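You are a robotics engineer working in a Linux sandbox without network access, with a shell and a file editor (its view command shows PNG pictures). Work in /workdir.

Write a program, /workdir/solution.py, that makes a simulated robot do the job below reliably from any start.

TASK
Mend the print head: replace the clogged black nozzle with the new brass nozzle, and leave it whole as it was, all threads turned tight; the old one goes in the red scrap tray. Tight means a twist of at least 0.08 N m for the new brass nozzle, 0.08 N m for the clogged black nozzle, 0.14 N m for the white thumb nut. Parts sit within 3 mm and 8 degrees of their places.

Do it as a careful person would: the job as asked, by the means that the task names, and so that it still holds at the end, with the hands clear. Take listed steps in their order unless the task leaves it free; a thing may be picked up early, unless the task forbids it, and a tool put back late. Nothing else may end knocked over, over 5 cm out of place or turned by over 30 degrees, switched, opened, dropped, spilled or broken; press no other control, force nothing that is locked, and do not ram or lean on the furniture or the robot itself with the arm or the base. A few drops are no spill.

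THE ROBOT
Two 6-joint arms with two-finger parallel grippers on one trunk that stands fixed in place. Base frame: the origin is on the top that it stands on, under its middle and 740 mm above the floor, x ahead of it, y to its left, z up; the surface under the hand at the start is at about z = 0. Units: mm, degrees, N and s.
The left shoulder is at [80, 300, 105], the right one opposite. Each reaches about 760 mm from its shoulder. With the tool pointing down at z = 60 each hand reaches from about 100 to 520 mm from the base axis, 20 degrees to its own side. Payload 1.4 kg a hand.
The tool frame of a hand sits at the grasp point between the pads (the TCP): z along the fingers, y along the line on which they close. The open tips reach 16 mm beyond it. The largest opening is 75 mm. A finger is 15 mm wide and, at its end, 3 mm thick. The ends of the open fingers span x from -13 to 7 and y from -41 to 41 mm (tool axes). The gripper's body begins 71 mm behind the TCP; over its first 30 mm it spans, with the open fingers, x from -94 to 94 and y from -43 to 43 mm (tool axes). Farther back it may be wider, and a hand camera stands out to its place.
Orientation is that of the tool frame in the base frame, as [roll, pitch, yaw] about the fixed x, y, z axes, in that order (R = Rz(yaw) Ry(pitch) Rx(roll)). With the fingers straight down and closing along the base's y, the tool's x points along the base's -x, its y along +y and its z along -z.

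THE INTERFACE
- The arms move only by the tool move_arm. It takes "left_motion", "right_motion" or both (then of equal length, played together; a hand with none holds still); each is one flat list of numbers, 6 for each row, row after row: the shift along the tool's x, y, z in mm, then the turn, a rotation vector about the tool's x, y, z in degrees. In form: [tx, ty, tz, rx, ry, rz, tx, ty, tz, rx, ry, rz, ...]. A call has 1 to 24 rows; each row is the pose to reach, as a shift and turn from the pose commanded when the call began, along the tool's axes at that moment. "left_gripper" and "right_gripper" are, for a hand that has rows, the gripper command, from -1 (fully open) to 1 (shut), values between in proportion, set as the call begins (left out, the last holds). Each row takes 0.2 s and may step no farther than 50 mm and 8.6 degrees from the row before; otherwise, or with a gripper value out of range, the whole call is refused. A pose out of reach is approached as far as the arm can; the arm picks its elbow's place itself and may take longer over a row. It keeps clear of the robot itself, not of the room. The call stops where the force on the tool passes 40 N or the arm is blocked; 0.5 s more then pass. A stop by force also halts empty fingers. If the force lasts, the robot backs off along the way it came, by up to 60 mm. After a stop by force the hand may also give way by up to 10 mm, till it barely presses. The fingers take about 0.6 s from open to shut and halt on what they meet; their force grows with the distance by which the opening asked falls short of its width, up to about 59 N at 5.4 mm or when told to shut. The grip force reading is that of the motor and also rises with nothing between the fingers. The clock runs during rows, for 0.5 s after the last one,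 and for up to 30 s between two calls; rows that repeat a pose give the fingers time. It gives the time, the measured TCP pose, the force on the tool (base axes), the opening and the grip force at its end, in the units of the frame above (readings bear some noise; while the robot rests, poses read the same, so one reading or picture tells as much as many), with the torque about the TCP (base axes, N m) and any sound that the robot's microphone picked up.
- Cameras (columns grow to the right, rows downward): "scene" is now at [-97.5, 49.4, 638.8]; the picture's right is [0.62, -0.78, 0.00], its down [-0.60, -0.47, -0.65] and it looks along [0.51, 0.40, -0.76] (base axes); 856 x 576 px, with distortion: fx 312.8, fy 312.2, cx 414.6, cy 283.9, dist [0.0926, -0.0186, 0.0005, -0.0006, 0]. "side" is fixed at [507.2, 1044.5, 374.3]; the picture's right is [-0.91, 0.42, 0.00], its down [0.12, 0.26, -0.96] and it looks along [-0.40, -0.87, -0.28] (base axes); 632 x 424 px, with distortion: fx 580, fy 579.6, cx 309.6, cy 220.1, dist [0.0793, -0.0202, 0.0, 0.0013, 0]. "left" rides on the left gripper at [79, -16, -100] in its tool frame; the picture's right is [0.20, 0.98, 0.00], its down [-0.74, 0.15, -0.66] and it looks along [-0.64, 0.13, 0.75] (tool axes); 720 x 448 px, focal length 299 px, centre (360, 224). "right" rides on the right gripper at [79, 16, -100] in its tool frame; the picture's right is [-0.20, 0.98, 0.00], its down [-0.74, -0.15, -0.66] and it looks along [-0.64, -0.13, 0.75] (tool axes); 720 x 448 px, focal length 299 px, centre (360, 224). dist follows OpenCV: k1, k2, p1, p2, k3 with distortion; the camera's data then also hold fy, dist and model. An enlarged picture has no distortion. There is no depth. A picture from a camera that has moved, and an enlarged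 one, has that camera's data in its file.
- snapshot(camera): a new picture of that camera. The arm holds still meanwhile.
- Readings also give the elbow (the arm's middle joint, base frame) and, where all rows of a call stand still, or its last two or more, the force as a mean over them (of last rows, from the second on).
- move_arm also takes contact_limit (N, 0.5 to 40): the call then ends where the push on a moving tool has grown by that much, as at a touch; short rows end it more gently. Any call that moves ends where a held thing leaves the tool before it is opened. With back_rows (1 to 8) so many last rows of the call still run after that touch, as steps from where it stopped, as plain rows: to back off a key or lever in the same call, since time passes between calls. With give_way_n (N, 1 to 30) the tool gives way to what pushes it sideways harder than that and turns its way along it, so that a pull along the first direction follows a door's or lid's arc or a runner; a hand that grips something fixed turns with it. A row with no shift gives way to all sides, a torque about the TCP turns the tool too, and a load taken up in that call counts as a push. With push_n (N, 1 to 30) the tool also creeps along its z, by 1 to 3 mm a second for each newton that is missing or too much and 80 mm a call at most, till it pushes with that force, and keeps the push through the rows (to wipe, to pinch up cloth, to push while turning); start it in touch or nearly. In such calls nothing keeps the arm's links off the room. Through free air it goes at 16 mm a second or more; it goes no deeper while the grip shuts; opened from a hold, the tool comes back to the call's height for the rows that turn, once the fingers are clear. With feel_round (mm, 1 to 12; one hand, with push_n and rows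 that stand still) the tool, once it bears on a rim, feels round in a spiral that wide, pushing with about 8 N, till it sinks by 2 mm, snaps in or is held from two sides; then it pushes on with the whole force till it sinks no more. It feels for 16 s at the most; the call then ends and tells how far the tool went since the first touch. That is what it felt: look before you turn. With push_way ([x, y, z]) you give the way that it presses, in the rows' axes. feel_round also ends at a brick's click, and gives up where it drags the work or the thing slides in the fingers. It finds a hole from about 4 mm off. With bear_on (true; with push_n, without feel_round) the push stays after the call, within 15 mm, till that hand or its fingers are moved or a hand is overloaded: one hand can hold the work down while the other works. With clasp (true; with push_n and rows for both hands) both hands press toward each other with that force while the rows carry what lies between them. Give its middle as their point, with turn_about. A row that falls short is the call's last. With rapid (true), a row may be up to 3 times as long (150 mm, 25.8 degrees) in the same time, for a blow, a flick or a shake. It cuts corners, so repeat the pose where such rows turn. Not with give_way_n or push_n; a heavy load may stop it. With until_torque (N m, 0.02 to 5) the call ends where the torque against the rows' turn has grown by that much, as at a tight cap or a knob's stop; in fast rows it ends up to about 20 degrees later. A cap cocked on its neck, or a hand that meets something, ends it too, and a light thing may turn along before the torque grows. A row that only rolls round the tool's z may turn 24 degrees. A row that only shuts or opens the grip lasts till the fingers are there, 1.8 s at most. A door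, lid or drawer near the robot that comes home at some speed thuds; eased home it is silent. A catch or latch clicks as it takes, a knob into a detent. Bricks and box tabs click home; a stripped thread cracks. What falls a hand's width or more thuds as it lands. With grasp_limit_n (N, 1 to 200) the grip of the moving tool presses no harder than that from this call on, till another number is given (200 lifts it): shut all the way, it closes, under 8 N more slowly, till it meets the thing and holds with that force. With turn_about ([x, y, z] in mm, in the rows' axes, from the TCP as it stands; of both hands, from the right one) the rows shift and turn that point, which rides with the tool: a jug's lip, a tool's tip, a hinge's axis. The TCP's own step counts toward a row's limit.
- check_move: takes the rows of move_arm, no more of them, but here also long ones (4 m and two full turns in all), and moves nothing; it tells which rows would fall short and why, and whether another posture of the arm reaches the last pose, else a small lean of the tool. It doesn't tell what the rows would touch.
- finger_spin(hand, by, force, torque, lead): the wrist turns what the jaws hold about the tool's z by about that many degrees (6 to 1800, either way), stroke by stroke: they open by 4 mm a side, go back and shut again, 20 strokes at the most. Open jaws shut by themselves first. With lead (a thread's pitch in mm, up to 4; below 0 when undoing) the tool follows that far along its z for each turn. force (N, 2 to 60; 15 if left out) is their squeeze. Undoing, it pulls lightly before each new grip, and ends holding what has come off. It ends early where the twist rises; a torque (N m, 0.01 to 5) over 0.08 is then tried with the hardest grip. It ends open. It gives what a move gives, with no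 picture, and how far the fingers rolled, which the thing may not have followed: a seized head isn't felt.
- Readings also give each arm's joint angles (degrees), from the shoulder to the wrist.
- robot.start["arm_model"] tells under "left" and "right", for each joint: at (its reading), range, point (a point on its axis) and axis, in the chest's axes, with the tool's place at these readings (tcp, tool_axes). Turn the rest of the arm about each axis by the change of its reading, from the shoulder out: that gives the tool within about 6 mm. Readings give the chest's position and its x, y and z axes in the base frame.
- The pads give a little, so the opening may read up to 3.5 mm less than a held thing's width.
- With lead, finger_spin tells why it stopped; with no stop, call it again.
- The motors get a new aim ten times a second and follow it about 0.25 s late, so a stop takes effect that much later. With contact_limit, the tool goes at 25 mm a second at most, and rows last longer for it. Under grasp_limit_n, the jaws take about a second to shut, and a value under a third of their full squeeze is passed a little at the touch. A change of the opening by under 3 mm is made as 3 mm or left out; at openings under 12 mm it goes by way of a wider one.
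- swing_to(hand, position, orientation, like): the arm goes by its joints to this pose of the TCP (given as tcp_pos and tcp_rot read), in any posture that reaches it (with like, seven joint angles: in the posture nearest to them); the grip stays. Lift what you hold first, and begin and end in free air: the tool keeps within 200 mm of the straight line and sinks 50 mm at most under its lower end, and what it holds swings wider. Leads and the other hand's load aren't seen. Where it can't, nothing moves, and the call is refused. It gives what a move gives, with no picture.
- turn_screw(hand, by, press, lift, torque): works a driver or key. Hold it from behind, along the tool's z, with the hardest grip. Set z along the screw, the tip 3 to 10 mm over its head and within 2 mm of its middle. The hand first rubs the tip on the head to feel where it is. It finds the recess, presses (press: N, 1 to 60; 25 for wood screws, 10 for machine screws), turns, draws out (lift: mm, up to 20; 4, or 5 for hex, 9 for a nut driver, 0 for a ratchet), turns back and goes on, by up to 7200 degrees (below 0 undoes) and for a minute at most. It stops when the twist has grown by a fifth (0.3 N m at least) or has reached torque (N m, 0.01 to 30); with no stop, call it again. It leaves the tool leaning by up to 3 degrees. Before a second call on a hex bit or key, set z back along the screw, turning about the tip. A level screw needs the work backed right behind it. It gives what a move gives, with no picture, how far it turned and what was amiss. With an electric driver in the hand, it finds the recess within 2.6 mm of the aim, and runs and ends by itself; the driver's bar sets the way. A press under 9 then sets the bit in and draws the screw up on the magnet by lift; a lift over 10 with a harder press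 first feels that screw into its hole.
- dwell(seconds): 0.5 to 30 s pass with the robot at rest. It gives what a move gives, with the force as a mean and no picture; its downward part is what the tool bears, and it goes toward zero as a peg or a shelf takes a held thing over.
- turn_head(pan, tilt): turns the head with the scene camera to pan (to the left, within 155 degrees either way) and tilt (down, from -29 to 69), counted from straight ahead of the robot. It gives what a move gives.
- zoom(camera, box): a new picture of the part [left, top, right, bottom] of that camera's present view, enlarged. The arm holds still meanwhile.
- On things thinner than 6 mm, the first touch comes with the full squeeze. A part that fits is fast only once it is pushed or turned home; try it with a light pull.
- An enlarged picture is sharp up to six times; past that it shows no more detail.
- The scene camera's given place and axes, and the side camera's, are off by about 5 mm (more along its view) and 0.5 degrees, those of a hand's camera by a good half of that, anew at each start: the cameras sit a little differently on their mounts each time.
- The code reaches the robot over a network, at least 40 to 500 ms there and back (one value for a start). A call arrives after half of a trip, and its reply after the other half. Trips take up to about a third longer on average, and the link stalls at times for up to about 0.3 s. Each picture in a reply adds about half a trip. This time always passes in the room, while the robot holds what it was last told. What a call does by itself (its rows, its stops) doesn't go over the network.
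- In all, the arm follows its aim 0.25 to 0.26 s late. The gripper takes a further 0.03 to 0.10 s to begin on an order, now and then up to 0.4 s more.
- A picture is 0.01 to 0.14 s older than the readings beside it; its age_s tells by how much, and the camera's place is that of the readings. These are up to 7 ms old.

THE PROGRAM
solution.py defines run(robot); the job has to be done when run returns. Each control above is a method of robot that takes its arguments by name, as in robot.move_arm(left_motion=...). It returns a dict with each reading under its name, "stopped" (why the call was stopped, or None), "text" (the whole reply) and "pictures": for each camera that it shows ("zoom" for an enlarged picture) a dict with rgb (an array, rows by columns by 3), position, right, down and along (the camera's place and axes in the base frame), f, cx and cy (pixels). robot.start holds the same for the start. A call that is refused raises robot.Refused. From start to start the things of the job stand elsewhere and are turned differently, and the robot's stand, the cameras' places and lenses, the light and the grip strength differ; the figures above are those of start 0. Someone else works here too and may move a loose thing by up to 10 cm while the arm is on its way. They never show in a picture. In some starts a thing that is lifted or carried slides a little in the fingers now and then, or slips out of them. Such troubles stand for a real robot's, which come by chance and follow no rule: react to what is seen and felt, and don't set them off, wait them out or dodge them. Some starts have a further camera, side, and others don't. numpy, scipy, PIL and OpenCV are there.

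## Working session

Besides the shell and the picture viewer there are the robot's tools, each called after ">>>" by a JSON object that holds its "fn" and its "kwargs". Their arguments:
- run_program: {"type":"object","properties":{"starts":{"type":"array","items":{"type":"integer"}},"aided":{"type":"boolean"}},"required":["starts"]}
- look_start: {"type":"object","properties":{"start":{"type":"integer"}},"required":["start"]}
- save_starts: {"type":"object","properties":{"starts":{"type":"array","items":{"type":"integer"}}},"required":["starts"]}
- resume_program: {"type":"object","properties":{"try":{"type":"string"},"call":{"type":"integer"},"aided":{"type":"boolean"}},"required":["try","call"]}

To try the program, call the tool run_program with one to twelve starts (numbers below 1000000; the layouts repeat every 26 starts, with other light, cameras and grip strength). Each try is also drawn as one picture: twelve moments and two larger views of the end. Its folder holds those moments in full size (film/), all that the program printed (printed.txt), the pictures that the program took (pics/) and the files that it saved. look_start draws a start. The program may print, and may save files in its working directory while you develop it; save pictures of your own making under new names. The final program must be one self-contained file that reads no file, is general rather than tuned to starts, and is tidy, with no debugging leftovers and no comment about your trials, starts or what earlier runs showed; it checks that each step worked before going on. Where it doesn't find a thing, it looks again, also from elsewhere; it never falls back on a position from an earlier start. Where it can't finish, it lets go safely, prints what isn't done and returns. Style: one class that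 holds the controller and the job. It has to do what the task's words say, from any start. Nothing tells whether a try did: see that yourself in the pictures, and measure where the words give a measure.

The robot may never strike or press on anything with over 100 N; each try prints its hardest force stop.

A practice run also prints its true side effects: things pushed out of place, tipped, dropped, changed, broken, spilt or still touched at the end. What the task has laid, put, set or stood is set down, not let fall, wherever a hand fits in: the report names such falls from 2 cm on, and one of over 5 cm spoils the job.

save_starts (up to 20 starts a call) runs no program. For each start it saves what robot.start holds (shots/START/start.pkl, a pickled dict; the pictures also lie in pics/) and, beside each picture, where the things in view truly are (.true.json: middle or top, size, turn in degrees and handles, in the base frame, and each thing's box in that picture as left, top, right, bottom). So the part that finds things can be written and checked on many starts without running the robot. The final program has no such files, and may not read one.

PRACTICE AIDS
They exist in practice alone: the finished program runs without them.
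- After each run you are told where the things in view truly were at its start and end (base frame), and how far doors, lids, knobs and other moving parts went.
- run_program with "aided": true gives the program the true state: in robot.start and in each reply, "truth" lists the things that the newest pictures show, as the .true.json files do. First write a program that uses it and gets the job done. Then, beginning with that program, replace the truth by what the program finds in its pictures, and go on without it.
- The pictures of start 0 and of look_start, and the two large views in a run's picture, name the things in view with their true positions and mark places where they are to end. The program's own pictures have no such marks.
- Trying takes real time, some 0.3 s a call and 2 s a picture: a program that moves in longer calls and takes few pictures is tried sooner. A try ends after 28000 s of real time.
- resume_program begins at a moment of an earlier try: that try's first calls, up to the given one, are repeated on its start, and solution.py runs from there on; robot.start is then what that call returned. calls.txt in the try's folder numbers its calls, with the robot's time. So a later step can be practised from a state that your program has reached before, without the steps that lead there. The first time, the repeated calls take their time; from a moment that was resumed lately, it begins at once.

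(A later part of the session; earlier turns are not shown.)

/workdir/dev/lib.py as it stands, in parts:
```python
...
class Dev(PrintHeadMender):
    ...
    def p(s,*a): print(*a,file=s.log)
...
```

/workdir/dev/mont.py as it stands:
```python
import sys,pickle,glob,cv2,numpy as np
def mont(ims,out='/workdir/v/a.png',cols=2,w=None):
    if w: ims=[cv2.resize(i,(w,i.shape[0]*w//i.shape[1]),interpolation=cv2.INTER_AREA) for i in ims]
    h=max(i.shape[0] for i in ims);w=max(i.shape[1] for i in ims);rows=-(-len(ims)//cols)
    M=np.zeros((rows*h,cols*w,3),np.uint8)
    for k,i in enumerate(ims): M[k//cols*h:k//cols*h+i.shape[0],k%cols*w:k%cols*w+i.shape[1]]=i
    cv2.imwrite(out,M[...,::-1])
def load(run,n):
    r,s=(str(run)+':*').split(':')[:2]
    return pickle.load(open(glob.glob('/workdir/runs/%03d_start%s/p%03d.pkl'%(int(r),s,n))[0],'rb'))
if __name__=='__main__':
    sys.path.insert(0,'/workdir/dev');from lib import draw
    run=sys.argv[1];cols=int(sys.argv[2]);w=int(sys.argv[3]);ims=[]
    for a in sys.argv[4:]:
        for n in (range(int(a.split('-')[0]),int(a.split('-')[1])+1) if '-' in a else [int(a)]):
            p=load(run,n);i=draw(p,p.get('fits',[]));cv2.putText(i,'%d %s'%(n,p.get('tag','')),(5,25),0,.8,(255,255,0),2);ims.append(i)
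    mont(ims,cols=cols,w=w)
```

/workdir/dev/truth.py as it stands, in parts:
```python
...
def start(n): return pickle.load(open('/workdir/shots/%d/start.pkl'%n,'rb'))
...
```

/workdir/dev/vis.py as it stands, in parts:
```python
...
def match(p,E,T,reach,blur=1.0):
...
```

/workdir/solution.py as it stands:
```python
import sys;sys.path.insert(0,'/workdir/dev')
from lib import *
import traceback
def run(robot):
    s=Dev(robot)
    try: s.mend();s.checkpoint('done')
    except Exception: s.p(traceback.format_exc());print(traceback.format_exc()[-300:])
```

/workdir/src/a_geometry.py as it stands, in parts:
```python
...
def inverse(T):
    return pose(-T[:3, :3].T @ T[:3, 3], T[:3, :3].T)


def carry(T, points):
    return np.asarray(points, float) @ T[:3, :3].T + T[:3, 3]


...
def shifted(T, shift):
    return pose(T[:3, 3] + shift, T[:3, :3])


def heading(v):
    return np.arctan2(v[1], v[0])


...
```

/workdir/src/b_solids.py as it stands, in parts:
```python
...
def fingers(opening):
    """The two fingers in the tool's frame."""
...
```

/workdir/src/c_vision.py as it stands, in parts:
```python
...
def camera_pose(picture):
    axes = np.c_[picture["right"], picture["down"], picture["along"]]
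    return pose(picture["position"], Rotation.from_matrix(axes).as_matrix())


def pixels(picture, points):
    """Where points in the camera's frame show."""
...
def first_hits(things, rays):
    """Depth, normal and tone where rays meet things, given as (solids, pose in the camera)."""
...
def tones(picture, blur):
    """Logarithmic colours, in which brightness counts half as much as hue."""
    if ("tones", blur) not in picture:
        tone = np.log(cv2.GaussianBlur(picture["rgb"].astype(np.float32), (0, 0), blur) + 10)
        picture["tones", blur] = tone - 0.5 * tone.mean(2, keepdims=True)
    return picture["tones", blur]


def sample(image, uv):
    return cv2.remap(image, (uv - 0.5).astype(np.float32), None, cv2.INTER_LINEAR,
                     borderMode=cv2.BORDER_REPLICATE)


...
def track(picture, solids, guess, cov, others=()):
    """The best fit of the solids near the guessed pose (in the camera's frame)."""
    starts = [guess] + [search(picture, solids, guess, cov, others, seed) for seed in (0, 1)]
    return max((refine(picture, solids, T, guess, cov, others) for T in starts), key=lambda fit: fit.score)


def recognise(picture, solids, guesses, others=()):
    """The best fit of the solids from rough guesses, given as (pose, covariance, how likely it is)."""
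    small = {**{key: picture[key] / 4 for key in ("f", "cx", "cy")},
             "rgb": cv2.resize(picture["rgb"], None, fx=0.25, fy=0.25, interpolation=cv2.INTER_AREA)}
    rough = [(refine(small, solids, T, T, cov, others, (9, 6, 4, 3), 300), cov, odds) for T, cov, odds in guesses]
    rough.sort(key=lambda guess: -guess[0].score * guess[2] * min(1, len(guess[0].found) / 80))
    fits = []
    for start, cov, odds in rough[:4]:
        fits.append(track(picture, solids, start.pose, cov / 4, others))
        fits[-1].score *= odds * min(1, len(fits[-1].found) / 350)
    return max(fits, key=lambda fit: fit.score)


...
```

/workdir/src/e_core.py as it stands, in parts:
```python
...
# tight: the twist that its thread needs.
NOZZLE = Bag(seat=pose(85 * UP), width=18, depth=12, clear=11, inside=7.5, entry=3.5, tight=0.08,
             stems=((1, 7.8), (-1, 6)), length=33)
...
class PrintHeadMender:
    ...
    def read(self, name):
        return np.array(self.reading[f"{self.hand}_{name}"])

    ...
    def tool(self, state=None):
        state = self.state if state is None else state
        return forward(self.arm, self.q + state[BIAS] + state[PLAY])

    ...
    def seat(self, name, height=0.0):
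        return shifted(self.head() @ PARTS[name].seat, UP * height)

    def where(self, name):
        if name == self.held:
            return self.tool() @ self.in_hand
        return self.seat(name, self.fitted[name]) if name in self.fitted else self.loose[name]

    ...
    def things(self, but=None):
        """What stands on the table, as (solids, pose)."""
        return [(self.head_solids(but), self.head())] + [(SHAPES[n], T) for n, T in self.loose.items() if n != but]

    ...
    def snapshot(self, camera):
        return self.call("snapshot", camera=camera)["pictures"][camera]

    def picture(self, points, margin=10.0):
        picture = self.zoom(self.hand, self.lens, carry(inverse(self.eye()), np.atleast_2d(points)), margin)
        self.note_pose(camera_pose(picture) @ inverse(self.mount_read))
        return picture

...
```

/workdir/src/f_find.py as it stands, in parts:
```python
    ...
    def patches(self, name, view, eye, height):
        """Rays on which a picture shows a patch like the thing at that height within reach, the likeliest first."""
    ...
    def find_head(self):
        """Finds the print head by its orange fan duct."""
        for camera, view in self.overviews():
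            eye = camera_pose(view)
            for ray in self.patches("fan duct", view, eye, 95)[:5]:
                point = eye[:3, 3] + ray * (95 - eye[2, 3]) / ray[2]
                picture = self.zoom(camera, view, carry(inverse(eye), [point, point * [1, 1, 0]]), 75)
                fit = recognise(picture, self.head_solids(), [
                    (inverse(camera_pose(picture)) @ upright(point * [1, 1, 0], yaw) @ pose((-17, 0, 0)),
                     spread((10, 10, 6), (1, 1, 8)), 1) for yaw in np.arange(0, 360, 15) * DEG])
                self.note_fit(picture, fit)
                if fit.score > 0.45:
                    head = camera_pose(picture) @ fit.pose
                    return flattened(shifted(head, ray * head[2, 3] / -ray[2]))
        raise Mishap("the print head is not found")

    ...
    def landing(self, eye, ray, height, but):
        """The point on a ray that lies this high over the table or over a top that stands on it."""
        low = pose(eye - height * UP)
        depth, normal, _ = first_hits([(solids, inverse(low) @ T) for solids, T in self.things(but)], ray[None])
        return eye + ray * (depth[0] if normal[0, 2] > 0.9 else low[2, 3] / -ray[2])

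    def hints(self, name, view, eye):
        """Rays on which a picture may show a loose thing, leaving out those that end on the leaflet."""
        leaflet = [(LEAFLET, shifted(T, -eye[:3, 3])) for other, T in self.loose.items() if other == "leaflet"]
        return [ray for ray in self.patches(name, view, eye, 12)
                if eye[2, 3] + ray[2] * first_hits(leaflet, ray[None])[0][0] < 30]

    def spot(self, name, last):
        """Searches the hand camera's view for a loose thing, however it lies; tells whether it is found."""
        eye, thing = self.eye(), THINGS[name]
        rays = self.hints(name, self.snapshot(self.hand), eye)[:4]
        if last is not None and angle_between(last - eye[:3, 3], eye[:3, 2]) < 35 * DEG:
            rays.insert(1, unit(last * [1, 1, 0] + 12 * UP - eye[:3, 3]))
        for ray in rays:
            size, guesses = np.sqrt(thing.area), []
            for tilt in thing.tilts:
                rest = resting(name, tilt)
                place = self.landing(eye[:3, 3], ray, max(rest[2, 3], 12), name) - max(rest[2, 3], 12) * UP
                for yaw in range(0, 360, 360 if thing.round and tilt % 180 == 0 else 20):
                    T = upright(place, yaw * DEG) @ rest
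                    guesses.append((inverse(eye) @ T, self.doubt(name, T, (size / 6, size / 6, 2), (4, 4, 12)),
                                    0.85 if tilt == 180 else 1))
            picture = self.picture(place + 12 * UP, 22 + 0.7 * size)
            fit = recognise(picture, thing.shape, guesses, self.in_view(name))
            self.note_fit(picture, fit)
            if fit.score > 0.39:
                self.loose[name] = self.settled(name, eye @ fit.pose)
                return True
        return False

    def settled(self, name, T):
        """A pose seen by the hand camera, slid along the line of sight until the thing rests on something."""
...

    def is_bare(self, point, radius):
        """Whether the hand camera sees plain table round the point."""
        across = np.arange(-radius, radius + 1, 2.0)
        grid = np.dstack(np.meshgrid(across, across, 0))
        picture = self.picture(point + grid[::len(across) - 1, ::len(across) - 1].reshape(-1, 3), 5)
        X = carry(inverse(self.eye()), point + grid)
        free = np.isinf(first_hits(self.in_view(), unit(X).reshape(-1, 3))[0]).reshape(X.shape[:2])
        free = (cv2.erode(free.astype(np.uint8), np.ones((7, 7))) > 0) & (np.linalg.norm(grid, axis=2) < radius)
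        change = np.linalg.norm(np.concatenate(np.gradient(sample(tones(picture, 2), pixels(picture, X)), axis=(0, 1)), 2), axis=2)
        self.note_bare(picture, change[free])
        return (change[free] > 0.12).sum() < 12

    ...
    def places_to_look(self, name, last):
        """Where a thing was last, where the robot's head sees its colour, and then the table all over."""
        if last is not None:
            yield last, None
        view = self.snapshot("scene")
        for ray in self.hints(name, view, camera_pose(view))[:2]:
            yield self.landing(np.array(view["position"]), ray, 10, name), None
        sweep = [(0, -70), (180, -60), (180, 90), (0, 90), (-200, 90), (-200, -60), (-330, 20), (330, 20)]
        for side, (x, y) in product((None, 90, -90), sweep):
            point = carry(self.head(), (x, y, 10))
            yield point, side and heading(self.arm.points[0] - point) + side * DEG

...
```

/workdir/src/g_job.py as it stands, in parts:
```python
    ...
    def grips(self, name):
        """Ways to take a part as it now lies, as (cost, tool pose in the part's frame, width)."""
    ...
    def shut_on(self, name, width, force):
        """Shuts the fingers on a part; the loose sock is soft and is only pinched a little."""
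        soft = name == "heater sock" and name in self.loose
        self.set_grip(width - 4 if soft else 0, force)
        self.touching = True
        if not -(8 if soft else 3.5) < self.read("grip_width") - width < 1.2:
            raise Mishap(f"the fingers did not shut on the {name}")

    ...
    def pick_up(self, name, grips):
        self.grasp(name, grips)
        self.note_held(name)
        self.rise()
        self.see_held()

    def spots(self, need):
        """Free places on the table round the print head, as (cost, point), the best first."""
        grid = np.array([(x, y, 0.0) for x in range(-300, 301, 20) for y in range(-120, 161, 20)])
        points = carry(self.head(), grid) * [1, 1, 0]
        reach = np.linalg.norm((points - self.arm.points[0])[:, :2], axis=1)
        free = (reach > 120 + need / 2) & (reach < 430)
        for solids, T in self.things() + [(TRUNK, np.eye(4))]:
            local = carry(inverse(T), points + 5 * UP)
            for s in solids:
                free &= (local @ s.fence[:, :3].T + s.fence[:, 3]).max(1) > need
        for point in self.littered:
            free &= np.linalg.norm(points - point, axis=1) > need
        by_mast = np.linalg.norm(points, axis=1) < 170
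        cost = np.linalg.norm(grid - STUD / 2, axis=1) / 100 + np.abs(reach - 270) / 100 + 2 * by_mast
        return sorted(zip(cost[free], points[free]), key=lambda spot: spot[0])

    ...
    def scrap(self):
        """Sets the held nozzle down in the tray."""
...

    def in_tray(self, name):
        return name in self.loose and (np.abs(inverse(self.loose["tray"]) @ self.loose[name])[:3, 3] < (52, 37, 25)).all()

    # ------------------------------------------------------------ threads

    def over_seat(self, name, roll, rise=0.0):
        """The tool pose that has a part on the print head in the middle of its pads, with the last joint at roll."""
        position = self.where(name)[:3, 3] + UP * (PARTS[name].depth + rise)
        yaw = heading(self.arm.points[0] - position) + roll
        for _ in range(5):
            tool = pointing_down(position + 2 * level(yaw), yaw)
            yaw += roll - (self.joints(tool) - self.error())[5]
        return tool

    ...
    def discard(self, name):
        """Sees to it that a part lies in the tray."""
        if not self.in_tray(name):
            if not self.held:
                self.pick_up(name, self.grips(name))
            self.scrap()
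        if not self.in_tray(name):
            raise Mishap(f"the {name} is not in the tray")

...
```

```bash
cd /workdir; dev/lg 034_start105 | awk '/install heater sock/{f=1} f' | grep -v "see_head" | head -75 | cut -c1-190 | sed 's/Tz [-0-9.]* //'
```

```text
>> install heater sock
CHECKPOINT install_332 call 332
>> fetch heater sock
>> pick_up heater sock
#333 580s/653 1r {'gripper': -0.12} -> p [-2.4 -3 120.2] z [0 1.1] j6 -101 F [2.7 -0.1 -0.6] w 41.9 0.1
#334 583s/656 12r -> p [8 104.4 66.3] z [-0.1 1.9] j6 -76 F [0.7 0.6 1.2] w 41.9 0.1
 pic 147 see_loose score 0.84 n 653 surprise [-2.3 -0.4 -1.6 -0.8 1.3 0 ]
#336 586s/658 7r -> p [24 106.4 51.4] z [0.6 0.3] j6 -77 F [1.1 1.2 1.2] w 41.9 0.0
 pic 148 see_loose score 0.84 n 680 surprise [0.2 0.4 -0.1 -0.9 1.1 0 ]
#338 588s/661 7r -> p [21 103.7 51.6] z [-0.1 0.2] j6 -78 F [-0.6 0.4 2.5] w 41.9 0.0
 pic 149 see_loose score 0.84 n 682 surprise [-0.2 0 -0.4 -0.8 1.1 0 ]
#340 591s/664 10r {'contact_limit': 12} -> p [21.2 103.1 26.6] z [-0.1 0.2] j6 -78 F [-0.3 0.6 3.7] w 41.9 0.1
 pic 150 see_loose score 0.82 n 682 surprise [0 0.2 0 -0.8 1 0 ]
#342 593s/666 1r {'grasp_limit_n': 30.0, 'gripper': 0.36} -> p [19.6 102.5 26.2] z [-0.4 0.1] j6 -78 F [-2.6 0.4 -0.9] w 24.0 4.9 stopped in row 1 (left hand): the held thing left the
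#343 595s/669 8r -> p [18.9 103.3 60.2] z [-0.4 0.2] j6 -78 F [-0.4 -0.7 -3.5] w 24.0 4.3
 pic 151 see_held score 0.35 n 561 moved [0.6 0 -1.2 0.5 -0.8 0 ] rel [19 103.1 -33.3 -0.7 -0.6]
>> put_on heater sock
CHECKPOINT put_on_344 call 344
#345 603s/681 24r -> p [-6.4 21.9 157.7] z [-11.6 7.3] j6 15 F [0.4 -0.3 -3.2] w 24.0 4.9
#346 605s/685 9r -> p [0.4 0.3 141.6] z [-0.6 -0.5] j6 36 F [-3.6 -1.6 -2.4] w 24.0 4.4
 pic 153 see_held score 0.51 n 532 moved [0.3 0.2 -2.1 0.3 0.9 0 ] rel [0.4 1.2 47 -0.1 1.9]
#348 608s/689 7r -> p [0.9 -0.6 134.5] z [1.7 -0.6] j6 36 F [-0.3 0.8 1.9] w 24.0 4.7
 pic 155 see_held score 0.50 n 537 moved [0.6 0.3 -1.8 0 0.7 0 ] rel [0.3 -1.2 40.2 -0.8 -0.6]
#350 611s/693 7r -> p [-0.2 -0.5 132.5] z [1.4 -0.3] j6 35 F [2.7 0.1 1.8] w 24.0 4.8
 pic 157 see_held score 0.51 n 537 moved [0.6 0.3 -1.8 0.3 0.5 0 ] rel [-0.2 -0.7 38.3 -0.1 -0.5]
#352 613s/698 7r -> p [0.5 0 133.1] z [0.9 0.3] j6 35 F [3.1 1.5 1.8] w 24.0 4.6
 pic 159 see_held score 0.50 n 534 moved [0.6 0.3 -1.8 0.3 0.6 0 ] rel [0.4 0 39 0.4 0 ]
#354 618s/705 24r {'contact_limit': 13} -> p [1.7 -0.3 114.6] z [0.7 0.3] j6 35 F [-0.8 2.2 1.8] w 27.2 20.0 stopped in row 17 (left hand): the force on the tool changed by as much a
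 pic 161 see_held score 0.76 n 610 moved [0.9 -0.3 -0.8 0.2 2.8 0 ] rel [2.1 -0.8 21.5 0.5 2.5]
#356 620s/709 15r {'contact_limit': 13} -> p [1.7 -0.2 114.6] z [0.7 0.2] j6 35 F [-5.6 0.7 0.2] w 27.2 20.4 stopped in row 5 (left hand): the force on the tool changed by as much as 
 pic 163 see_held score 0.77 n 609 moved [0.9 -0.3 -0.8 0.2 3.2 0 ] rel [2.2 -0.7 21.4 0.3 2.9]
#358 623s/713 7r -> p [-0.5 1.5 132.8] z [0.3 0.5] j6 35 F [-4.9 -0.4 -3 ] w 27.2 20.2
#359 625s/715 7r -> p [0.7 -1.1 134.8] z [3.6 -0.6] j6 34 F [0.1 0.2 1.3] w 27.2 20.5
 pic 165 see_held score 0.75 n 616 moved [1.1 -0.3 -0.5 -0.1 2.9 0 ] rel [1.3 -1.3 41.8 -0.8 -0.2]
#361 628s/719 7r -> p [-0.7 0 131.2] z [3.6 0.1] j6 34 F [0 1 2.5] w 27.2 19.6
 pic 167 see_held score 0.77 n 615 moved [1.1 -0.3 -0.5 -0.1 3 0 ] rel [0.2 -0.4 38.1 -0.1 -0.2]
#363 633s/726 24r {'contact_limit': 13} -> p [-0.8 0.9 112.1] z [3.3 0.1] j6 34 F [-1.1 0.3 -2.2] w 27.2 20.4 stopped in row 17 (left hand): the force on the tool changed by as much
 pic 169 see_held score 0.77 n 610 moved [0.9 -0.3 -0.8 0.2 3.2 0 ] rel [-0.6 1.1 18.8 0.4 0.3]
#365 636s/731 13r {'contact_limit': 13} -> p [-0.6 0.6 104.7] z [3 0.2] j6 34 F [-4.9 -0.8 -1.1] w 27.2 20.2 stopped in row 10 (left hand): the force on the tool changed by as much 
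 pic 171 see_held score 0.78 n 608 moved [1 -0.3 -0.6 0.4 3.2 0 ] rel [0.3 0.3 11.9 0.6 0.5]
#367 638s/735 9r {'contact_limit': 13} -> p [-0.6 0.8 104.6] z [3.1 0.3] j6 34 F [-2.9 1.2 1.9] w 27.2 20.5 stopped in row 6 (left hand): the force on the tool changed by as much as w
 pic 173 see_held score 0.78 n 609 moved [0.9 -0.3 -0.6 0.3 3.9 0 ] rel [0.4 0.4 11.7 0.4 1.1]
#369 642s/739 10r -> p [-2.2 0.6 131.4] z [3.4 0.3] j6 34 F [-1 -0.5 -3 ] w 27.2 20.7
#370 644s/741 7r -> p [0.8 0 135 ] z [4.2 -0.3] j6 34 F [-0.3 0.2 1.8] w 27.2 20.0
 pic 175 see_held score 0.77 n 614 moved [1 -0.3 -0.5 0 3.8 0 ] rel [1.8 -0.4 42.1 -0.4 -0.1]
#372 646s/746 7r -> p [-1.9 -0.2 131.1] z [4.2 -0.2] j6 34 F [0.3 0.7 2.4] w 27.2 20.2
 pic 177 see_held score 0.77 n 615 moved [1.1 -0.3 -0.4 -0.1 3.7 0 ] rel [-0.6 -0.7 38.3 -0.3 -0.1]
#374 649s/750 7r -> p [-0.8 0.2 130.7] z [4.4 0.3] j6 34 F [5.9 2.7 2.1] w 27.2 20.5
 pic 179 see_held score 0.75 n 613 moved [1 -0.3 -0.5 0 3.8 0 ] rel [0.3 -0.3 37.4 0 -0.3]
#376 652s/754 7r -> p [-0.5 0.4 132.6] z [4.1 0.3] j6 34 F [4.5 2.1 2 ] w 27.2 20.1
 pic 181 see_held score 0.76 n 613 moved [1 -0.3 -0.5 -0.1 3.8 0 ] rel [0.5 0.2 39.6 0.1 0 ]
#378 657s/760 24r {'contact_limit': 13} -> p [-1.7 1 111.9] z [3.6 0.6] j6 34 F [-3.3 -0.7 -2.4] w 27.2 20.0 stopped in row 18 (left hand): the force on the tool changed by as much 
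 pic 183 see_held score 0.78 n 606 moved [0.8 -0.3 -0.7 0.3 4 0 ] rel [-1 1 18.9 0.9 0.8]
#380 660s/765 13r {'contact_limit': 13} -> p [-0.3 0.9 104.4] z [3.6 0.4] j6 34 F [-4.9 1.5 0.9] w 27.2 20.0 stopped in row 10 (left hand): the force on the tool changed by as much as
 pic 185 see_held score 0.76 n 607 moved [1 -0.3 -0.6 0.3 4 0 ] rel [0.4 0.4 11.9 0.5 0.8]
#382 663s/769 9r {'contact_limit': 13} -> p [-0.1 0.7 104.5] z [3.4 0.2] j6 34 F [-2.4 1.6 1.8] w 27.2 20.7 stopped in row 5 (left hand): the force on the tool changed by as much as 
 pic 187 see_held score 0.76 n 612 moved [0.9 -0.3 -0.6 0.3 4 0 ] rel [0.4 0.4 11.9 0.5 1 ]
#384 666s/775 10r -> p [-1.7 1.6 131.2] z [3.6 0.4] j6 34 F [-0.1 0.2 -3.5] w 27.2 20.9
!! install Mishap('the heater sock does not go on')
>> recover heater sock
#385 667s/776 3r -> p [-2.3 1.1 146 ] z [3.5 0.4] j6 34 F [-1.4 -0.9 -3.6] w 27.2 20.2
>> install heater sock
CHECKPOINT install_385 call 385
>> fetch heater sock
>> put_on heater sock
CHECKPOINT put_on_385 call 385
#386 671s/781 16r -> p [-1.6 0.5 139.6] z [2.2 4.6] j6 97 F [4.5 0.6 1.5] w 27.2 19.9
 pic 189 see_held score 0.71 n 564 moved [0.4 -0.4 -0.8 0.3 2 0 ] rel [0 1.4 46.1 1.3 -2.8]
#388 674s/785 7r -> p [0.2 2.1 133.6] z [1.5 3 ] j6 99 F [3.3 2.7 2.2] w 27.2 19.9
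 pic 191 see_held score 0.72 n 572 moved [0.4 -0.5 -0.8 0.3 2.2 0 ] rel [0.8 1.9 40.5 0.3 -0.8]
#390 677s/789 7r -> p [-1 -0.4 132.7] z [0.9 2.1] j6 99 F [1.4 2.9 3.2] w 27.2 20.0
 pic 193 see_held score 0.72 n 568 moved [0.3 -0.4 -0.9 0.2 2 0 ] rel [-0.5 -0.3 39.5 0 0.1]
#392 680s/793 7r -> p [-0.7 -0.7 131.6] z [1 2.1] j6 99 F [3 1.9 2.7] w 27.2 19.5
 pic 195 see_held score 0.74 n 567 moved [0.4 -0.4 -0.9 0.2 2 0 ] rel [-0.1 -0.5 38.7 0 0.1]
#394 686s/800 24r {'contact_limit': 13} -> p [-0.4 -0.9 96.6] z [0.8 2.2] j6 99 F [1.4 1.3 1.9] w 27.2 20.4
```

```bash
cd /workdir; dev/lg 034_start106 | grep -B8 -A3 '!! install' | grep -v "see_head" | cut -c1-250 | sed 's/Tz [-0-9.]* //'; dev/lg 034_start124 | grep -B22 -A12 '!! install' | grep -v "see_head" | cut -c1-200; dev/lg 034_start108 | awk '/>> scrap/{f=1} /install/{f=0} f' | grep -v "^>> \(spot\|look\)" | cut -c1-150 | sed 's/F \[.*//' | head -50
```

```text
 pic 141 see_loose score 0.79 n 710 surprise [-0.1 -1.4 -0.6 0.5 -1 0 ]
#333 679s/708 7r -> p [-15.3 101.4 51.7] z [-0.1 0.1] j6 -41 F [0.1 0.2 3.1] w 41.8 0.0
 pic 142 see_loose score 0.76 n 781 surprise [1.2 0 -0.3 0.6 -0.8 -0.1]
#335 682s/710 7r -> p [-13.9 100.3 52.3] z [0.2 0.2] j6 -41 F [0.6 0 1.4] w 41.8 0.1
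 pic 143 see_loose score 0.77 n 736 surprise [0.6 -0.1 0 0.5 -0.8 0 ]
#337 686s/713 11r {'contact_limit': 12} -> p [-14.1 98.9 27 ] z [0.2 0.3] j6 -41 F [0.5 -0.5 3.1] w 41.8 0.1
 pic 144 see_loose score 0.76 n 781 surprise [0 0.3 -0.4 0.6 -0.7 0 ]
#339 688s/716 1r {'grasp_limit_n': 30.0, 'gripper': 0.36} -> p [-13.9 98.9 26.2] z [0 0.3] j6 -41 F [-5.2 1 0.7] w 18.8 24.9
!! install Mishap('the fingers did not shut on the heater sock')
>> recover heater sock
#340 689s/717 1r {'gripper': 0.04} -> p [-14.3 99.4 25.3] z [-0.1 0.2] j6 -41 F [-6.1 -1.1 -1.1] w 36.0 0.1
#341 691s/719 8r -> p [-12.1 101.8 59.7] z [0 0.2] j6 -41 F [1.1 -0.2 -4 ] w 36.0 0.0
#293 507s/557 1r {'gripper': 0.17} -> p [-1.5 2.8 97.9] z [0 0.2] j6 -105 F [0.3 -0.5 0.3] Tz 0.07 w 31.0 0.0
#294 511s/560 14r {'rapid': True} -> p [3.5 -2.7 97.4] z [0.2 0 ] j6 103 F [2.7 2.5 1.7] Tz -0.01 w 31.0 0.1
 pic 135 see_fitted score 0.64 n 1016 at [-0.1 0.1 85.9]
#296 512s/562 1r -> p [3 0.8 97.7] z [0.1 0 ] j6 106 F [-1.8 -0.9 -3.2] Tz -0.01 w 31.0 0.1
#297 514s/563 1r {'grasp_limit_n': 30.0, 'gripper': 1.0} -> p [3.2 0.5 98.3] z [0 -0.1] j6 107 F [-5.2 -0.4 0 ] Tz -0.04 w 17.2 25.8
#298 518s/569 18r {'rapid': True} -> p [-2 5.1 98.1] z [-0.2 1.3] j6 -102 F [3.9 -1.6 1.5] Tz 0.04 w 17.2 27.8
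>> stroke new nozzle 1.83 -1.83 30.0
#299 519s/569 1r {'gripper': 0.17} -> p [-1.6 4.3 97.7] z [-0.5 0.8] j6 -104 F [2.2 -1.1 0.3] Tz 0.04 w 31.2 0.1
#300 522s/571 14r {'rapid': True} -> p [2 -2.5 96.9] z [0.1 0.1] j6 103 F [3.7 1.3 2.1] Tz -0.05 w 31.2 0.0
 pic 137 see_fitted score 0.68 n 988 at [0 0 84.9]
#302 524s/574 1r -> p [2.1 0.7 96.7] z [0.1 0 ] j6 107 F [-3.5 -1.9 -2.5] Tz -0.08 w 31.2 0.0
#303 525s/575 1r {'grasp_limit_n': 30.0, 'gripper': 1.0} -> p [2.3 0 97.1] z [0.1 -0.2] j6 107 F [2.5 0.9 0.7] Tz -0.04 w 17.2 26.0
#304 530s/580 18r {'rapid': True} -> p [-1.8 4.7 97 ] z [-0.1 0.7] j6 -103 F [4 -0.6 4 ] Tz 0.06 w 17.2 25.7
>> stroke new nozzle 1.83 -1.83 30.0
#305 530s/581 1r {'gripper': 0.17} -> p [-1.4 3.6 96.9] z [-0.3 0.6] j6 -104 F [0.1 0.2 1.6] Tz 0.07 w 31.2 0.1
#306 534s/583 14r {'rapid': True} -> p [2 -0.7 97.6] z [0.3 -0.1] j6 105 F [3.1 1.9 2.3] Tz -0.03 w 31.2 0.0
 pic 139 see_fitted score 0.66 n 921 at [-0.1 0 84.4]
#308 536s/585 1r -> p [1.8 -0.2 95.9] z [0 -0] j6 106 F [-0.9 1.5 2.3] Tz 0.08 w 31.2 0.0
#309 537s/586 1r {'grasp_limit_n': 30.0, 'gripper': 1.0} -> p [2.5 0.3 94.6] z [-0.2 0.2] j6 106 F [3.9 -0.1 0.1] Tz -0.09 w 19.8 27.4
!! install Mishap('the fingers did not shut on the new nozzle')
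>> recover new nozzle
#310 539s/587 1r {'gripper': 0.26} -> p [2.4 0.4 94.6] z [-0.1 0.2] j6 106 F [0.6 0.9 0.7] Tz 0.01 w 27.8 0.1
#311 540s/588 6r -> p [3.1 1 119.3] z [-0.1 0.5] j6 106 F [-4.1 -0.7 -2.9] Tz 0.02 w 27.8 0.2
#312 542s/589 1r {'gripper': -0.6} -> p [3.2 0.9 119.6] z [-0.1 0.5] j6 106 F [0.2 0.7 -0.7] Tz -0.02 w 59.8 0.0
>> look_at 150.0
#313 544s/590 5r -> p [18.6 -10.9 149.1] z [14 -3.4] j6 103 F [0.8 -1.2 -2.3] Tz 0.05 w 59.8 0.1
 pic 141 see_fitted score 0.73 n 1010 at [0 0 85.8]
>> install new nozzle
CHECKPOINT install_314 call 314
>> tighten new nozzle
CHECKPOINT tighten_314 call 314
>> scrap
CHECKPOINT scrap_214 call 214
>> set_down
#215 411s/430 19r -> p [-300.8 90.6 59 ] z [-37 -1.3] j6 84 
 pic 84 see_loose score 0.74 n 657 surprise [-2.9 -0.4 -1.4 -0.2 2.1 0.5]
 pic 85 see_held score 0.64 n 779 moved [0.2 -0.4 -0.7 0 -1 0 ] rel [-312 92.2 -32.2 -0.6 39.2]
#218 414s/436 3r -> p [-303.8 88.7 37.3] z [-37.2 -1.6] j6 84 
#219 417s/439 8r {'contact_limit': 10} -> p [-304.1 89.6 24.7] z [-37.3 -1.5] j6 84 
#220 418s/440 2r {'contact_limit': 10} -> p [-305.6 90.7 24.2] z [-37.8 -1.4] j6 84 
#221 419s/442 1r -> p [-306 90.8 24.1] z [-37.9 -1.4] j6 84 
#222 420s/443 1r {'gripper': 0.24} -> p [-306 90.5 23.5] z [-37.9 -1.2] j6 84 
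#223 422s/446 8r -> p [-306.4 93.1 60.2] z [-38 -0.9] j6 84 
>> locate old nozzle
 pic 86 spot score 0.20 n 1049 at [-351.2 66.3 12.2]
 pic 87 spot score 0.24 n 1009 at [-264.3 100.3 38.2]
 pic 88 spot score 0.12 n 1142 at [-489.7 354.2 17.6]
 pic 89 spot score 0.32 n 679 at [-295.6 87.2 10.7]
#229 440s/478 10r -> p [-238.8 112.8 139.1] z [-0.7 0.1] j6 71 
 pic 90 spot score 0.38 n 768 at [-275.6 89.1 13.9]
 pic 91 spot score 0.05 n 1196 at [-307.4 88.9 11.8]
 pic 92 spot score 0.00 n 0 at [-599.2 132.6 7.7]
 pic 93 spot score 0.15 n 884 at [-263 116.9 10.2]
 pic 94 spot score 0.11 n 987 at [-527.7 404.3 10.1]
#237 456s/503 6r -> p [-205 116.9 140.6] z [0.1 0.1] j6 95 
 pic 95 spot score 0.28 n 1067 at [-264.2 95.4 38.9]
 pic 96 spot score 0.02 n 964 at [-312 89.4 13.3]
 pic 97 spot score 0.09 n 1132 at [-522.6 370.9 10.6]
 pic 98 spot score 0.00 n 0 at [-547.5 43.3 9 ]
 pic 99 spot score 0.17 n 932 at [-263.9 121.2 9.4]
#244 475s/531 18r -> p [-319.1 329.8 141.2] z [-6.9 22.3] j6 3 
 pic 100 spot score 0.12 n 849 at [-537.9 407.7 12.5]
#247 485s/543 24r -> p [13.6 -51 155.6] z [4.6 1.2] j6 56 
#248 488s/544 8r -> p [-24.2 -149.7 139.9] z [-0.2 0 ] j6 69 
 pic 101 spot score 0.16 n 353 at [34.4 -74.2 10.7]
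 pic 102 spot score 0.00 n 0 at [170.1 158.5 8.6]
 pic 103 spot score 0.17 n 1039 at [-275.2 -59.4 9.4]
 pic 104 spot score 0.37 n 321 at [92.7 102.2 7 ]
#254 504s/566 24r -> p [198.5 -86.8 159 ] z [7.3 -11.2] j6 93 
#255 505s/567 2r -> p [206.2 -100.5 138.4] z [4.2 -13.9] j6 98 
 pic 105 spot score 0.22 n 961 at [-464.6 31 11.2]
 pic 106 spot score 0.22 n 735 at [434.3 37.4 7.7]
 pic 107 spot score 0.32 n 988 at [6 -20.9 50.2]
 pic 108 spot score 0.00 n 0 at [165.7 114.5 7.6]
#261 520s/587 17r -> p [114.6 -9.7 138.4] z [7.9 8.9] j6 33 
 pic 109 spot score 0.00 n 0 at [570.2 433.2 8.4]
 pic 110 spot score 0.18 n 1030 at [-67.3 106.2 11.7]
 pic 111 spot score 0.07 n 137 at [-29.1 45.7 10.3]
 pic 112 spot score 0.19 n 1055 at [11.8 93.1 9.7]
#267 532s/604 9r -> p [-42.8 19.4 139 ] z [-0.1 -0.1] j6 12 
 pic 113 spot score 0.00 n 0 at [212.2 252.9 9.3]
```

```bash
cd /workdir; dev/lg 034_start108 | grep "spot score" | tail -3;  python3 dev/mont.py 34:108 3 520 86 89 90 104 107 $(dev/lg 034_start108 | grep "spot score" | tail -1 | awk '{print $2}')
```

```text
 pic 146 spot score 0.37 n 480 at [-25.1 -11.9 40.4]
 pic 147 spot score 0.11 n 1146 at [-307.3 88.5 11.7]
 pic 148 spot score 0.42 n 488 at [-283.4 89.7 7.9]
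```

View /workdir/v/a.png

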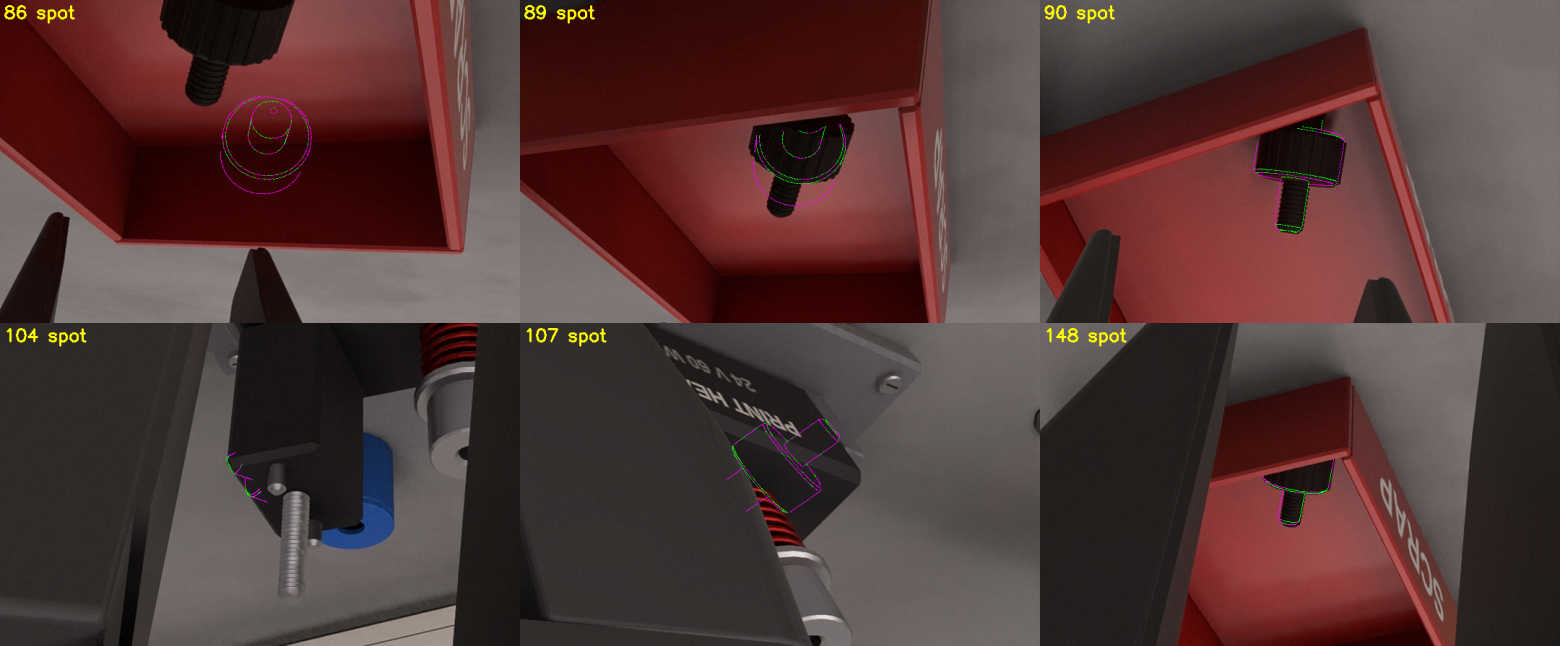

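```bash
cd /workdir/dev; cat > t25.py <<'E'
from lib import *
import re
rows=[]
for d in sorted(glob.glob('/workdir/runs/0[23]*')):
    if int(d.split('/')[-1][:3])<27 or not os.path.exists(d+'/log.txt'): continue
    name=None;grp=[]
    def flush():
        if grp and grp[-1][2]>.39:
            for g in grp: rows.append((*g,np.linalg.norm((g[3]-grp[-1][3])[:2])))
        grp.clear()
    for l in open(d+'/log.txt'):
        if l.startswith('>> locate'): flush()
        if l.startswith('>> spot'): name=l[8:].strip()
        m=re.match(r'\s+pic (\d+) spot score ([\d.]+) n (\d+) at \[(.*)\]',l)
        if m: grp.append((d.split('/')[-1]+':'+m.group(1),name,float(m.group(2)),np.array(m.group(4).split(),float)))
    flush()
out={}
for k,name,sc,at,dist in rows:
    if sc<.2: continue
    d,n=k.split(':');p=pickle.load(open('/workdir/runs/%s/p%03d.pkl'%(d,int(n)),'rb'));f=p['fits'][0];e=f.edges
    sil=f.found[e.signed];s2=sil.sum()/max(len(sil),1)
    out.setdefault((name,dist<12),[]).append('%.2f/%.2f/%d'%(sc,s2,len(sil))+('@'+k[1:3]+k[9:] if (dist<12)!=(s2>.6) else ''))
for k in sorted(out): print(k,*sorted(out[k]))
E
python3 t25.py
```

```text
('heater sock', np.True_) 0.77/0.75/710 0.85/0.84/607 0.87/0.87/517 0.88/0.86/603
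('new nozzle', np.False_) 0.31/0.21/486 0.36/0.30/333
('new nozzle', np.True_) 0.42/0.34/661@34128:5 0.43/0.35/656@319:5 0.44/0.35/658@339:5 0.45/0.36/657@309:5 0.47/0.36/594@2918:5 0.47/0.39/595@270:5 0.49/0.41/581@287:5 0.49/0.44/569@34105:7 0.50/0.41/585@277:5 0.51/0.48/572@272:5 0.52/0.49/565@282:5 0.53/0.49/543@319:116 0.53/0.49/685@34108:6 0.54/0.50/532@319:140 0.54/0.51/486@270:6 0.54/0.51/530@319:132 0.54/0.51/531@319:124 0.54/0.51/534@319:100 0.54/0.51/539@319:108 0.55/0.48/442@277:6 0.55/0.50/680@3019:5 0.55/0.50/685@34124:5 0.55/0.52/535@319:92 0.56/0.52/677@3119:5 0.56/0.52/677@3319:5 0.56/0.53/563@34106:5 0.64/0.60/315
('old nozzle', np.False_) 0.20/0.01/365 0.20/0.12/401 0.20/0.16/522 0.20/0.25/354 0.22/0.18/370 0.22/0.18/458 0.23/0.01/245 0.23/0.03/386 0.24/0.00/151 0.24/0.06/431 0.24/0.29/234 0.25/0.06/323 0.25/0.20/241 0.25/0.20/327 0.25/0.22/594 0.26/0.20/471 0.28/0.09/352 0.29/0.17/317 0.32/0.10/256 0.32/0.15/126 0.33/0.23/624 0.35/0.14/130 0.36/0.41/216 0.37/0.28/286 0.37/0.43/211
('old nozzle', np.True_) 0.23/0.12/609@3319:84 0.34/0.28/425@3319:81 0.38/0.23/376@34108:90 0.38/0.24/294@34128:98 0.39/0.31/610@34108:117 0.41/0.25/284@34128:99 0.42/0.41/345@34108:148 0.44/0.35/341@3319:85 0.44/0.46/452@2918:83 0.46/0.38/625@3019:88 0.49/0.41/422@287:107 0.49/0.43/468@282:101 0.50/0.45/657@34106:92 0.57/0.47/417@3119:85 0.58/0.53/391@34124:97 0.58/0.55/445@2912:93 0.58/0.70/225 0.59/0.70/150 0.60/0.53/447@34105:90
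('stand', np.False_) 0.29/0.22/429
('stand', np.True_) 0.29/0.18/373@3119:6 0.29/0.19/352@3319:6 0.55/0.72/611 0.59/0.70/265 0.62/0.73/615 0.62/0.79/593 0.70/0.70/391 0.70/0.78/244 0.76/0.84/597 0.76/0.84/597 0.77/0.85/597 0.77/0.86/596 0.78/0.85/618 0.82/0.88/455 0.83/0.89/238 0.83/0.89/598 0.84/0.86/589 0.84/0.88/608 0.84/0.89/595 0.84/0.90/604
('tray', np.False_) 0.21/0.10/252 0.35/0.00/52 0.35/0.00/56
('tray', np.True_) 0.49/0.87/93 0.52/0.41/258@272:7 0.54/0.43/48@309:7 0.55/0.35/288@277:9 0.55/0.64/138 0.55/0.80/109 0.61/0.60/333@270:9 0.68/0.59/272@34128:8 0.70/0.72/120 0.72/0.71/120 0.73/0.64/311 0.74/0.64/310 0.74/0.67/333 0.74/0.73/122 0.76/0.61/214 0.76/0.66/294 0.77/0.62/213 0.88/0.83/218
```

```bash
cd /workdir/dev; python3 - <<'E'
s=open('t25.py').read()
s=s[:s.index("    sil=f.found")]+'''    X=carry(f.pose,e.points);uv=pixels(p,X);aside=e.normal*np.maximum(1.1*p['f']/X[:,2:],3);tone=tones(p,1.0)
    g=((sample(tone,(uv+aside)[None])-sample(tone,(uv-aside)[None]))[0]*e.way).sum(1)
    w=e.weight*e.signed;s2=np.clip(g/(0.3*e.contrast+1e-6),0,1)@w/max(w.sum(),1)
    out.setdefault((name,dist<12),[]).append('%.2f/%.2f/%d'%(s2,sc,e.signed.sum())+('@'+k[1:3]+k[9:] if (dist<12)!=(s2>.65) else ''))
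for k in sorted(out): print(k,*sorted(out[k]))
'''
open('t26.py','w').write(s)
E
python3 t26.py
```

```text
('heater sock', np.True_) 1.00/0.77/710 1.00/0.85/607 1.00/0.87/517 1.00/0.88/603
('new nozzle', np.False_) 0.52/0.31/486 0.62/0.36/333
('new nozzle', np.True_) 0.89/0.43/656 0.90/0.44/658 0.92/0.45/657 0.93/0.47/594 0.95/0.47/595 0.96/0.42/661 0.99/0.49/569 0.99/0.49/581 0.99/0.53/685 0.99/0.55/442 0.99/0.56/563 0.99/0.64/315 1.00/0.50/585 1.00/0.51/572 1.00/0.52/565 1.00/0.53/543 1.00/0.54/486 1.00/0.54/530 1.00/0.54/531 1.00/0.54/532 1.00/0.54/534 1.00/0.54/539 1.00/0.55/535 1.00/0.55/680 1.00/0.55/685 1.00/0.56/677 1.00/0.56/677
('old nozzle', np.False_) 0.02/0.24/151 0.04/0.20/365 0.09/0.23/245 0.10/0.23/386 0.22/0.35/130 0.31/0.22/370 0.34/0.20/522 0.34/0.25/241 0.35/0.28/352 0.36/0.20/401 0.38/0.25/594 0.39/0.37/286 0.42/0.22/458 0.47/0.24/234 0.47/0.24/431 0.47/0.26/471 0.47/0.29/317 0.49/0.32/256 0.51/0.20/354 0.57/0.25/327 0.58/0.25/323 0.62/0.33/624 0.67/0.32/126@34108:107 0.74/0.36/216@34108:131 0.76/0.37/211@34108:104
('old nozzle', np.True_) 0.48/0.23/609@3319:84 0.66/0.38/294 0.68/0.41/284 0.74/0.38/376 0.81/0.44/341 0.82/0.46/625 0.87/0.49/422 0.88/0.34/425 0.88/0.44/452 0.88/0.57/417 0.91/0.42/345 0.92/0.50/657 0.94/0.58/225 0.94/0.60/447 0.97/0.39/610 0.97/0.58/445 0.97/0.59/150 0.99/0.49/468 0.99/0.58/391
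('stand', np.False_) 0.47/0.29/429
('stand', np.True_) 0.23/0.29/352@3319:6 0.23/0.29/373@3119:6 0.79/0.59/265 0.85/0.70/244 0.96/0.55/611 0.96/0.62/615 0.98/0.84/595 0.99/0.77/596 1.00/0.62/593 1.00/0.70/391 1.00/0.76/597 1.00/0.76/597 1.00/0.77/597 1.00/0.78/618 1.00/0.82/455 1.00/0.83/238 1.00/0.83/598 1.00/0.84/589 1.00/0.84/604 1.00/0.84/608
('tray', np.False_) 0.04/0.35/52 0.04/0.35/56 0.17/0.21/252
('tray', np.True_) 0.60/0.55/288@277:9 0.77/0.52/258 0.77/0.54/48 0.87/0.55/138 0.93/0.68/272 0.94/0.61/333 0.95/0.76/294 0.99/0.73/311 0.99/0.74/310 1.00/0.49/93 1.00/0.55/109 1.00/0.70/120 1.00/0.72/120 1.00/0.74/122 1.00/0.74/333 1.00/0.76/214 1.00/0.77/213 1.00/0.88/218
```

```bash
cd /workdir; python3 - <<'E'
import sys;sys.path.insert(0,'dev');from ed import *
sub('c','''def recognise(picture, solids, guesses, others=()):
    """The best fit of the solids from rough guesses, given as (pose, covariance, how likely it is)."""''','''def contrast_share(picture, fit):
    """The share of a fit's outline that has the expected colours a millimetre to either side."""
    edges, X = fit.edges, carry(fit.pose, fit.edges.points)
    if len(X) < 30:
        return 0.0
    uv, aside = pixels(picture, X)[None], edges.normal * np.maximum(1.1 * picture["f"] / X[:, 2:], 3)
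    step = ((sample(tones(picture, 1.0), uv + aside) - sample(tones(picture, 1.0), uv - aside))[0] * edges.way).sum(1)
    weight = edges.weight * edges.signed
    return np.clip(step / (0.3 * edges.contrast + 1e-6), 0, 1) @ weight / max(weight.sum(), 1)


def recognise(picture, solids, guesses, others=()):
    """The best fit of the solids from rough guesses, given as (pose, covariance, how likely it is)."""''')
sub('c','''        fits.append(track(picture, solids, start.pose, cov / 4, others))
        fits[-1].score *= odds * min(1, len(fits[-1].found) / 350)
    return max(fits, key=lambda fit: fit.score)''','''        fit = track(picture, solids, start.pose, cov / 4, others)
        fit.score = (fit.score * odds + contrast_share(picture, fit)) / 2 * min(1, len(fit.found) / 350)
        fits.append(fit)
    return max(fits, key=lambda fit: fit.score)''')
sub('f','if fit.score > 0.45:','if fit.score > 0.6:')
cut('f','''        """Rays on which a picture may show a loose thing''','    def spot','''        """Rays on which a picture may show a loose thing, leaving out those that end high on the side of a known one."""
        rays = np.reshape(self.patches(name, view, eye, 12), (-1, 3))
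        known = self.things() + [(fingers(self.read("grip_width")), self.tool())]
        depth, normal, _ = first_hits([(solids, shifted(T, -eye[:3, 3])) for solids, T in known], rays)
        return list(rays[(eye[2, 3] + depth * rays[:, 2] < 30) | (normal[:, 2] > 0.9)])

''')
sub('f','''            if fit.score > 0.39:
                self.loose[name] = self.settled(name, eye @ fit.pose)
                return True''','''            T = self.settled(name, eye @ fit.pose)
            if fit.score > (0.5 if self.in_tray(T) else 0.585):
                self.loose[name] = T
                return True''')
sub('f','''    def is_bare(self''','''    def in_tray(self, T):
        return "tray" in self.loose and (np.abs(inverse(self.loose["tray"]) @ T)[:3, 3] < (52, 37, 28)).all()

    def is_bare(self''')
cut('g','    def in_tray(self, name):','    # ------------------------------------------------------------ threads','')
sub('g','''        if not self.in_tray(name):
            if not self.held:
                self.pick_up(name, self.grips(name))
            self.scrap()
        if not self.in_tray(name):''','''        if not self.held and not self.in_tray(self.where(name)):
            self.pick_up(name, self.grips(name))
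        if self.held:
            self.scrap()
        if not self.in_tray(self.where(name)):''')
sub('f','''        if last is not None:
            yield last, None
        view = self.snapshot("scene")
        for ray in self.hints(name, view, camera_pose(view))[:2]:
            yield self.landing(np.array(view["position"]), ray, 10, name), None
''','''        if last is not None:
            yield last, None
        view = self.snapshot("scene")
        for ray in self.hints(name, view, camera_pose(view))[:2]:
            yield self.landing(np.array(view["position"]), ray, 10, name), None
        for side in () if last is None else (90, -90, 0):
            yield last, heading(self.arm.points[0] - last) + side * DEG
''')
sub('g','if not -(8 if soft else 3.5) <','if not -(13 if soft else 3.5) <')
sub('g','''        position = self.where(name)[:3, 3] + UP * (PARTS[name].depth + rise)
''','''        position = self.seat(name, max(self.fitted[name] + rise, 0) + PARTS[name].depth)[:3, 3]
''')
sub('e','width=18, depth=12,','width=18, depth=13,')
E
cd dev; cat > t27.py <<'E'
from lib import *
for d in sorted(glob.glob('/workdir/runs/0[23]*')):
    if int(d.split('/')[-1][:3])<27: continue
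    for n in range(4):
        try: p=pickle.load(open(d+'/p%03d.pkl'%n,'rb'))
        except: continue
        if p['tag']=='find_head': f=p['fits'][0];print(d[-11:],n,'%.2f %.2f'%(f.score,(f.score+contrast_share(p,f))/2),end='; ')
E
python3 t27.py
```

```text
/027_start0 0 0.71 0.83; /027_start2 0 0.72 0.84; /027_start7 0 0.73 0.86; /028_start2 0 0.72 0.84; /028_start7 0 0.73 0.86; 029_start12 0 0.15 0.19; 029_start12 1 0.29 0.31; 029_start12 2 0.63 0.79; 029_start18 0 0.63 0.78; 030_start19 0 0.64 0.78; /030_start9 0 0.73 0.84; 031_start19 0 0.64 0.78; /031_start9 0 0.73 0.84; 033_start19 0 0.64 0.78; /033_start9 0 0.73 0.84; 34_start105 0 0.15 0.18; 34_start105 1 0.17 0.23; 34_start105 2 0.46 0.65; 34_start106 0 0.72 0.83; 34_start108 0 0.74 0.86; 34_start124 0 0.59 0.78; 34_start128 0 0.63 0.73; 
```

```bash
cd /workdir; sed -i 's/if fit.score > 0.6:/if fit.score > 0.55:/' src/f_find.py; ls -l --time-style=full-iso runs/034*/log.txt | cut -c30-; cat > dev/build.py <<'E'
import glob
open('/workdir/solution.py','w').write(''.join(open(f).read() for f in sorted(glob.glob('/workdir/src/*.py'))))
E
rm -f runs/0[01]*/p[0-9]*.pkl
```

```text
4 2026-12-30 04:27:58.808870844 +0000 runs/034_start105/log.txt
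4 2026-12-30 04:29:32.122249175 +0000 runs/034_start106/log.txt
4 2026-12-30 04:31:24.302093672 +0000 runs/034_start108/log.txt
2 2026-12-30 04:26:23.525252920 +0000 runs/034_start124/log.txt
4 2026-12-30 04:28:13.915067657 +0000 runs/034_start128/log.txt
```

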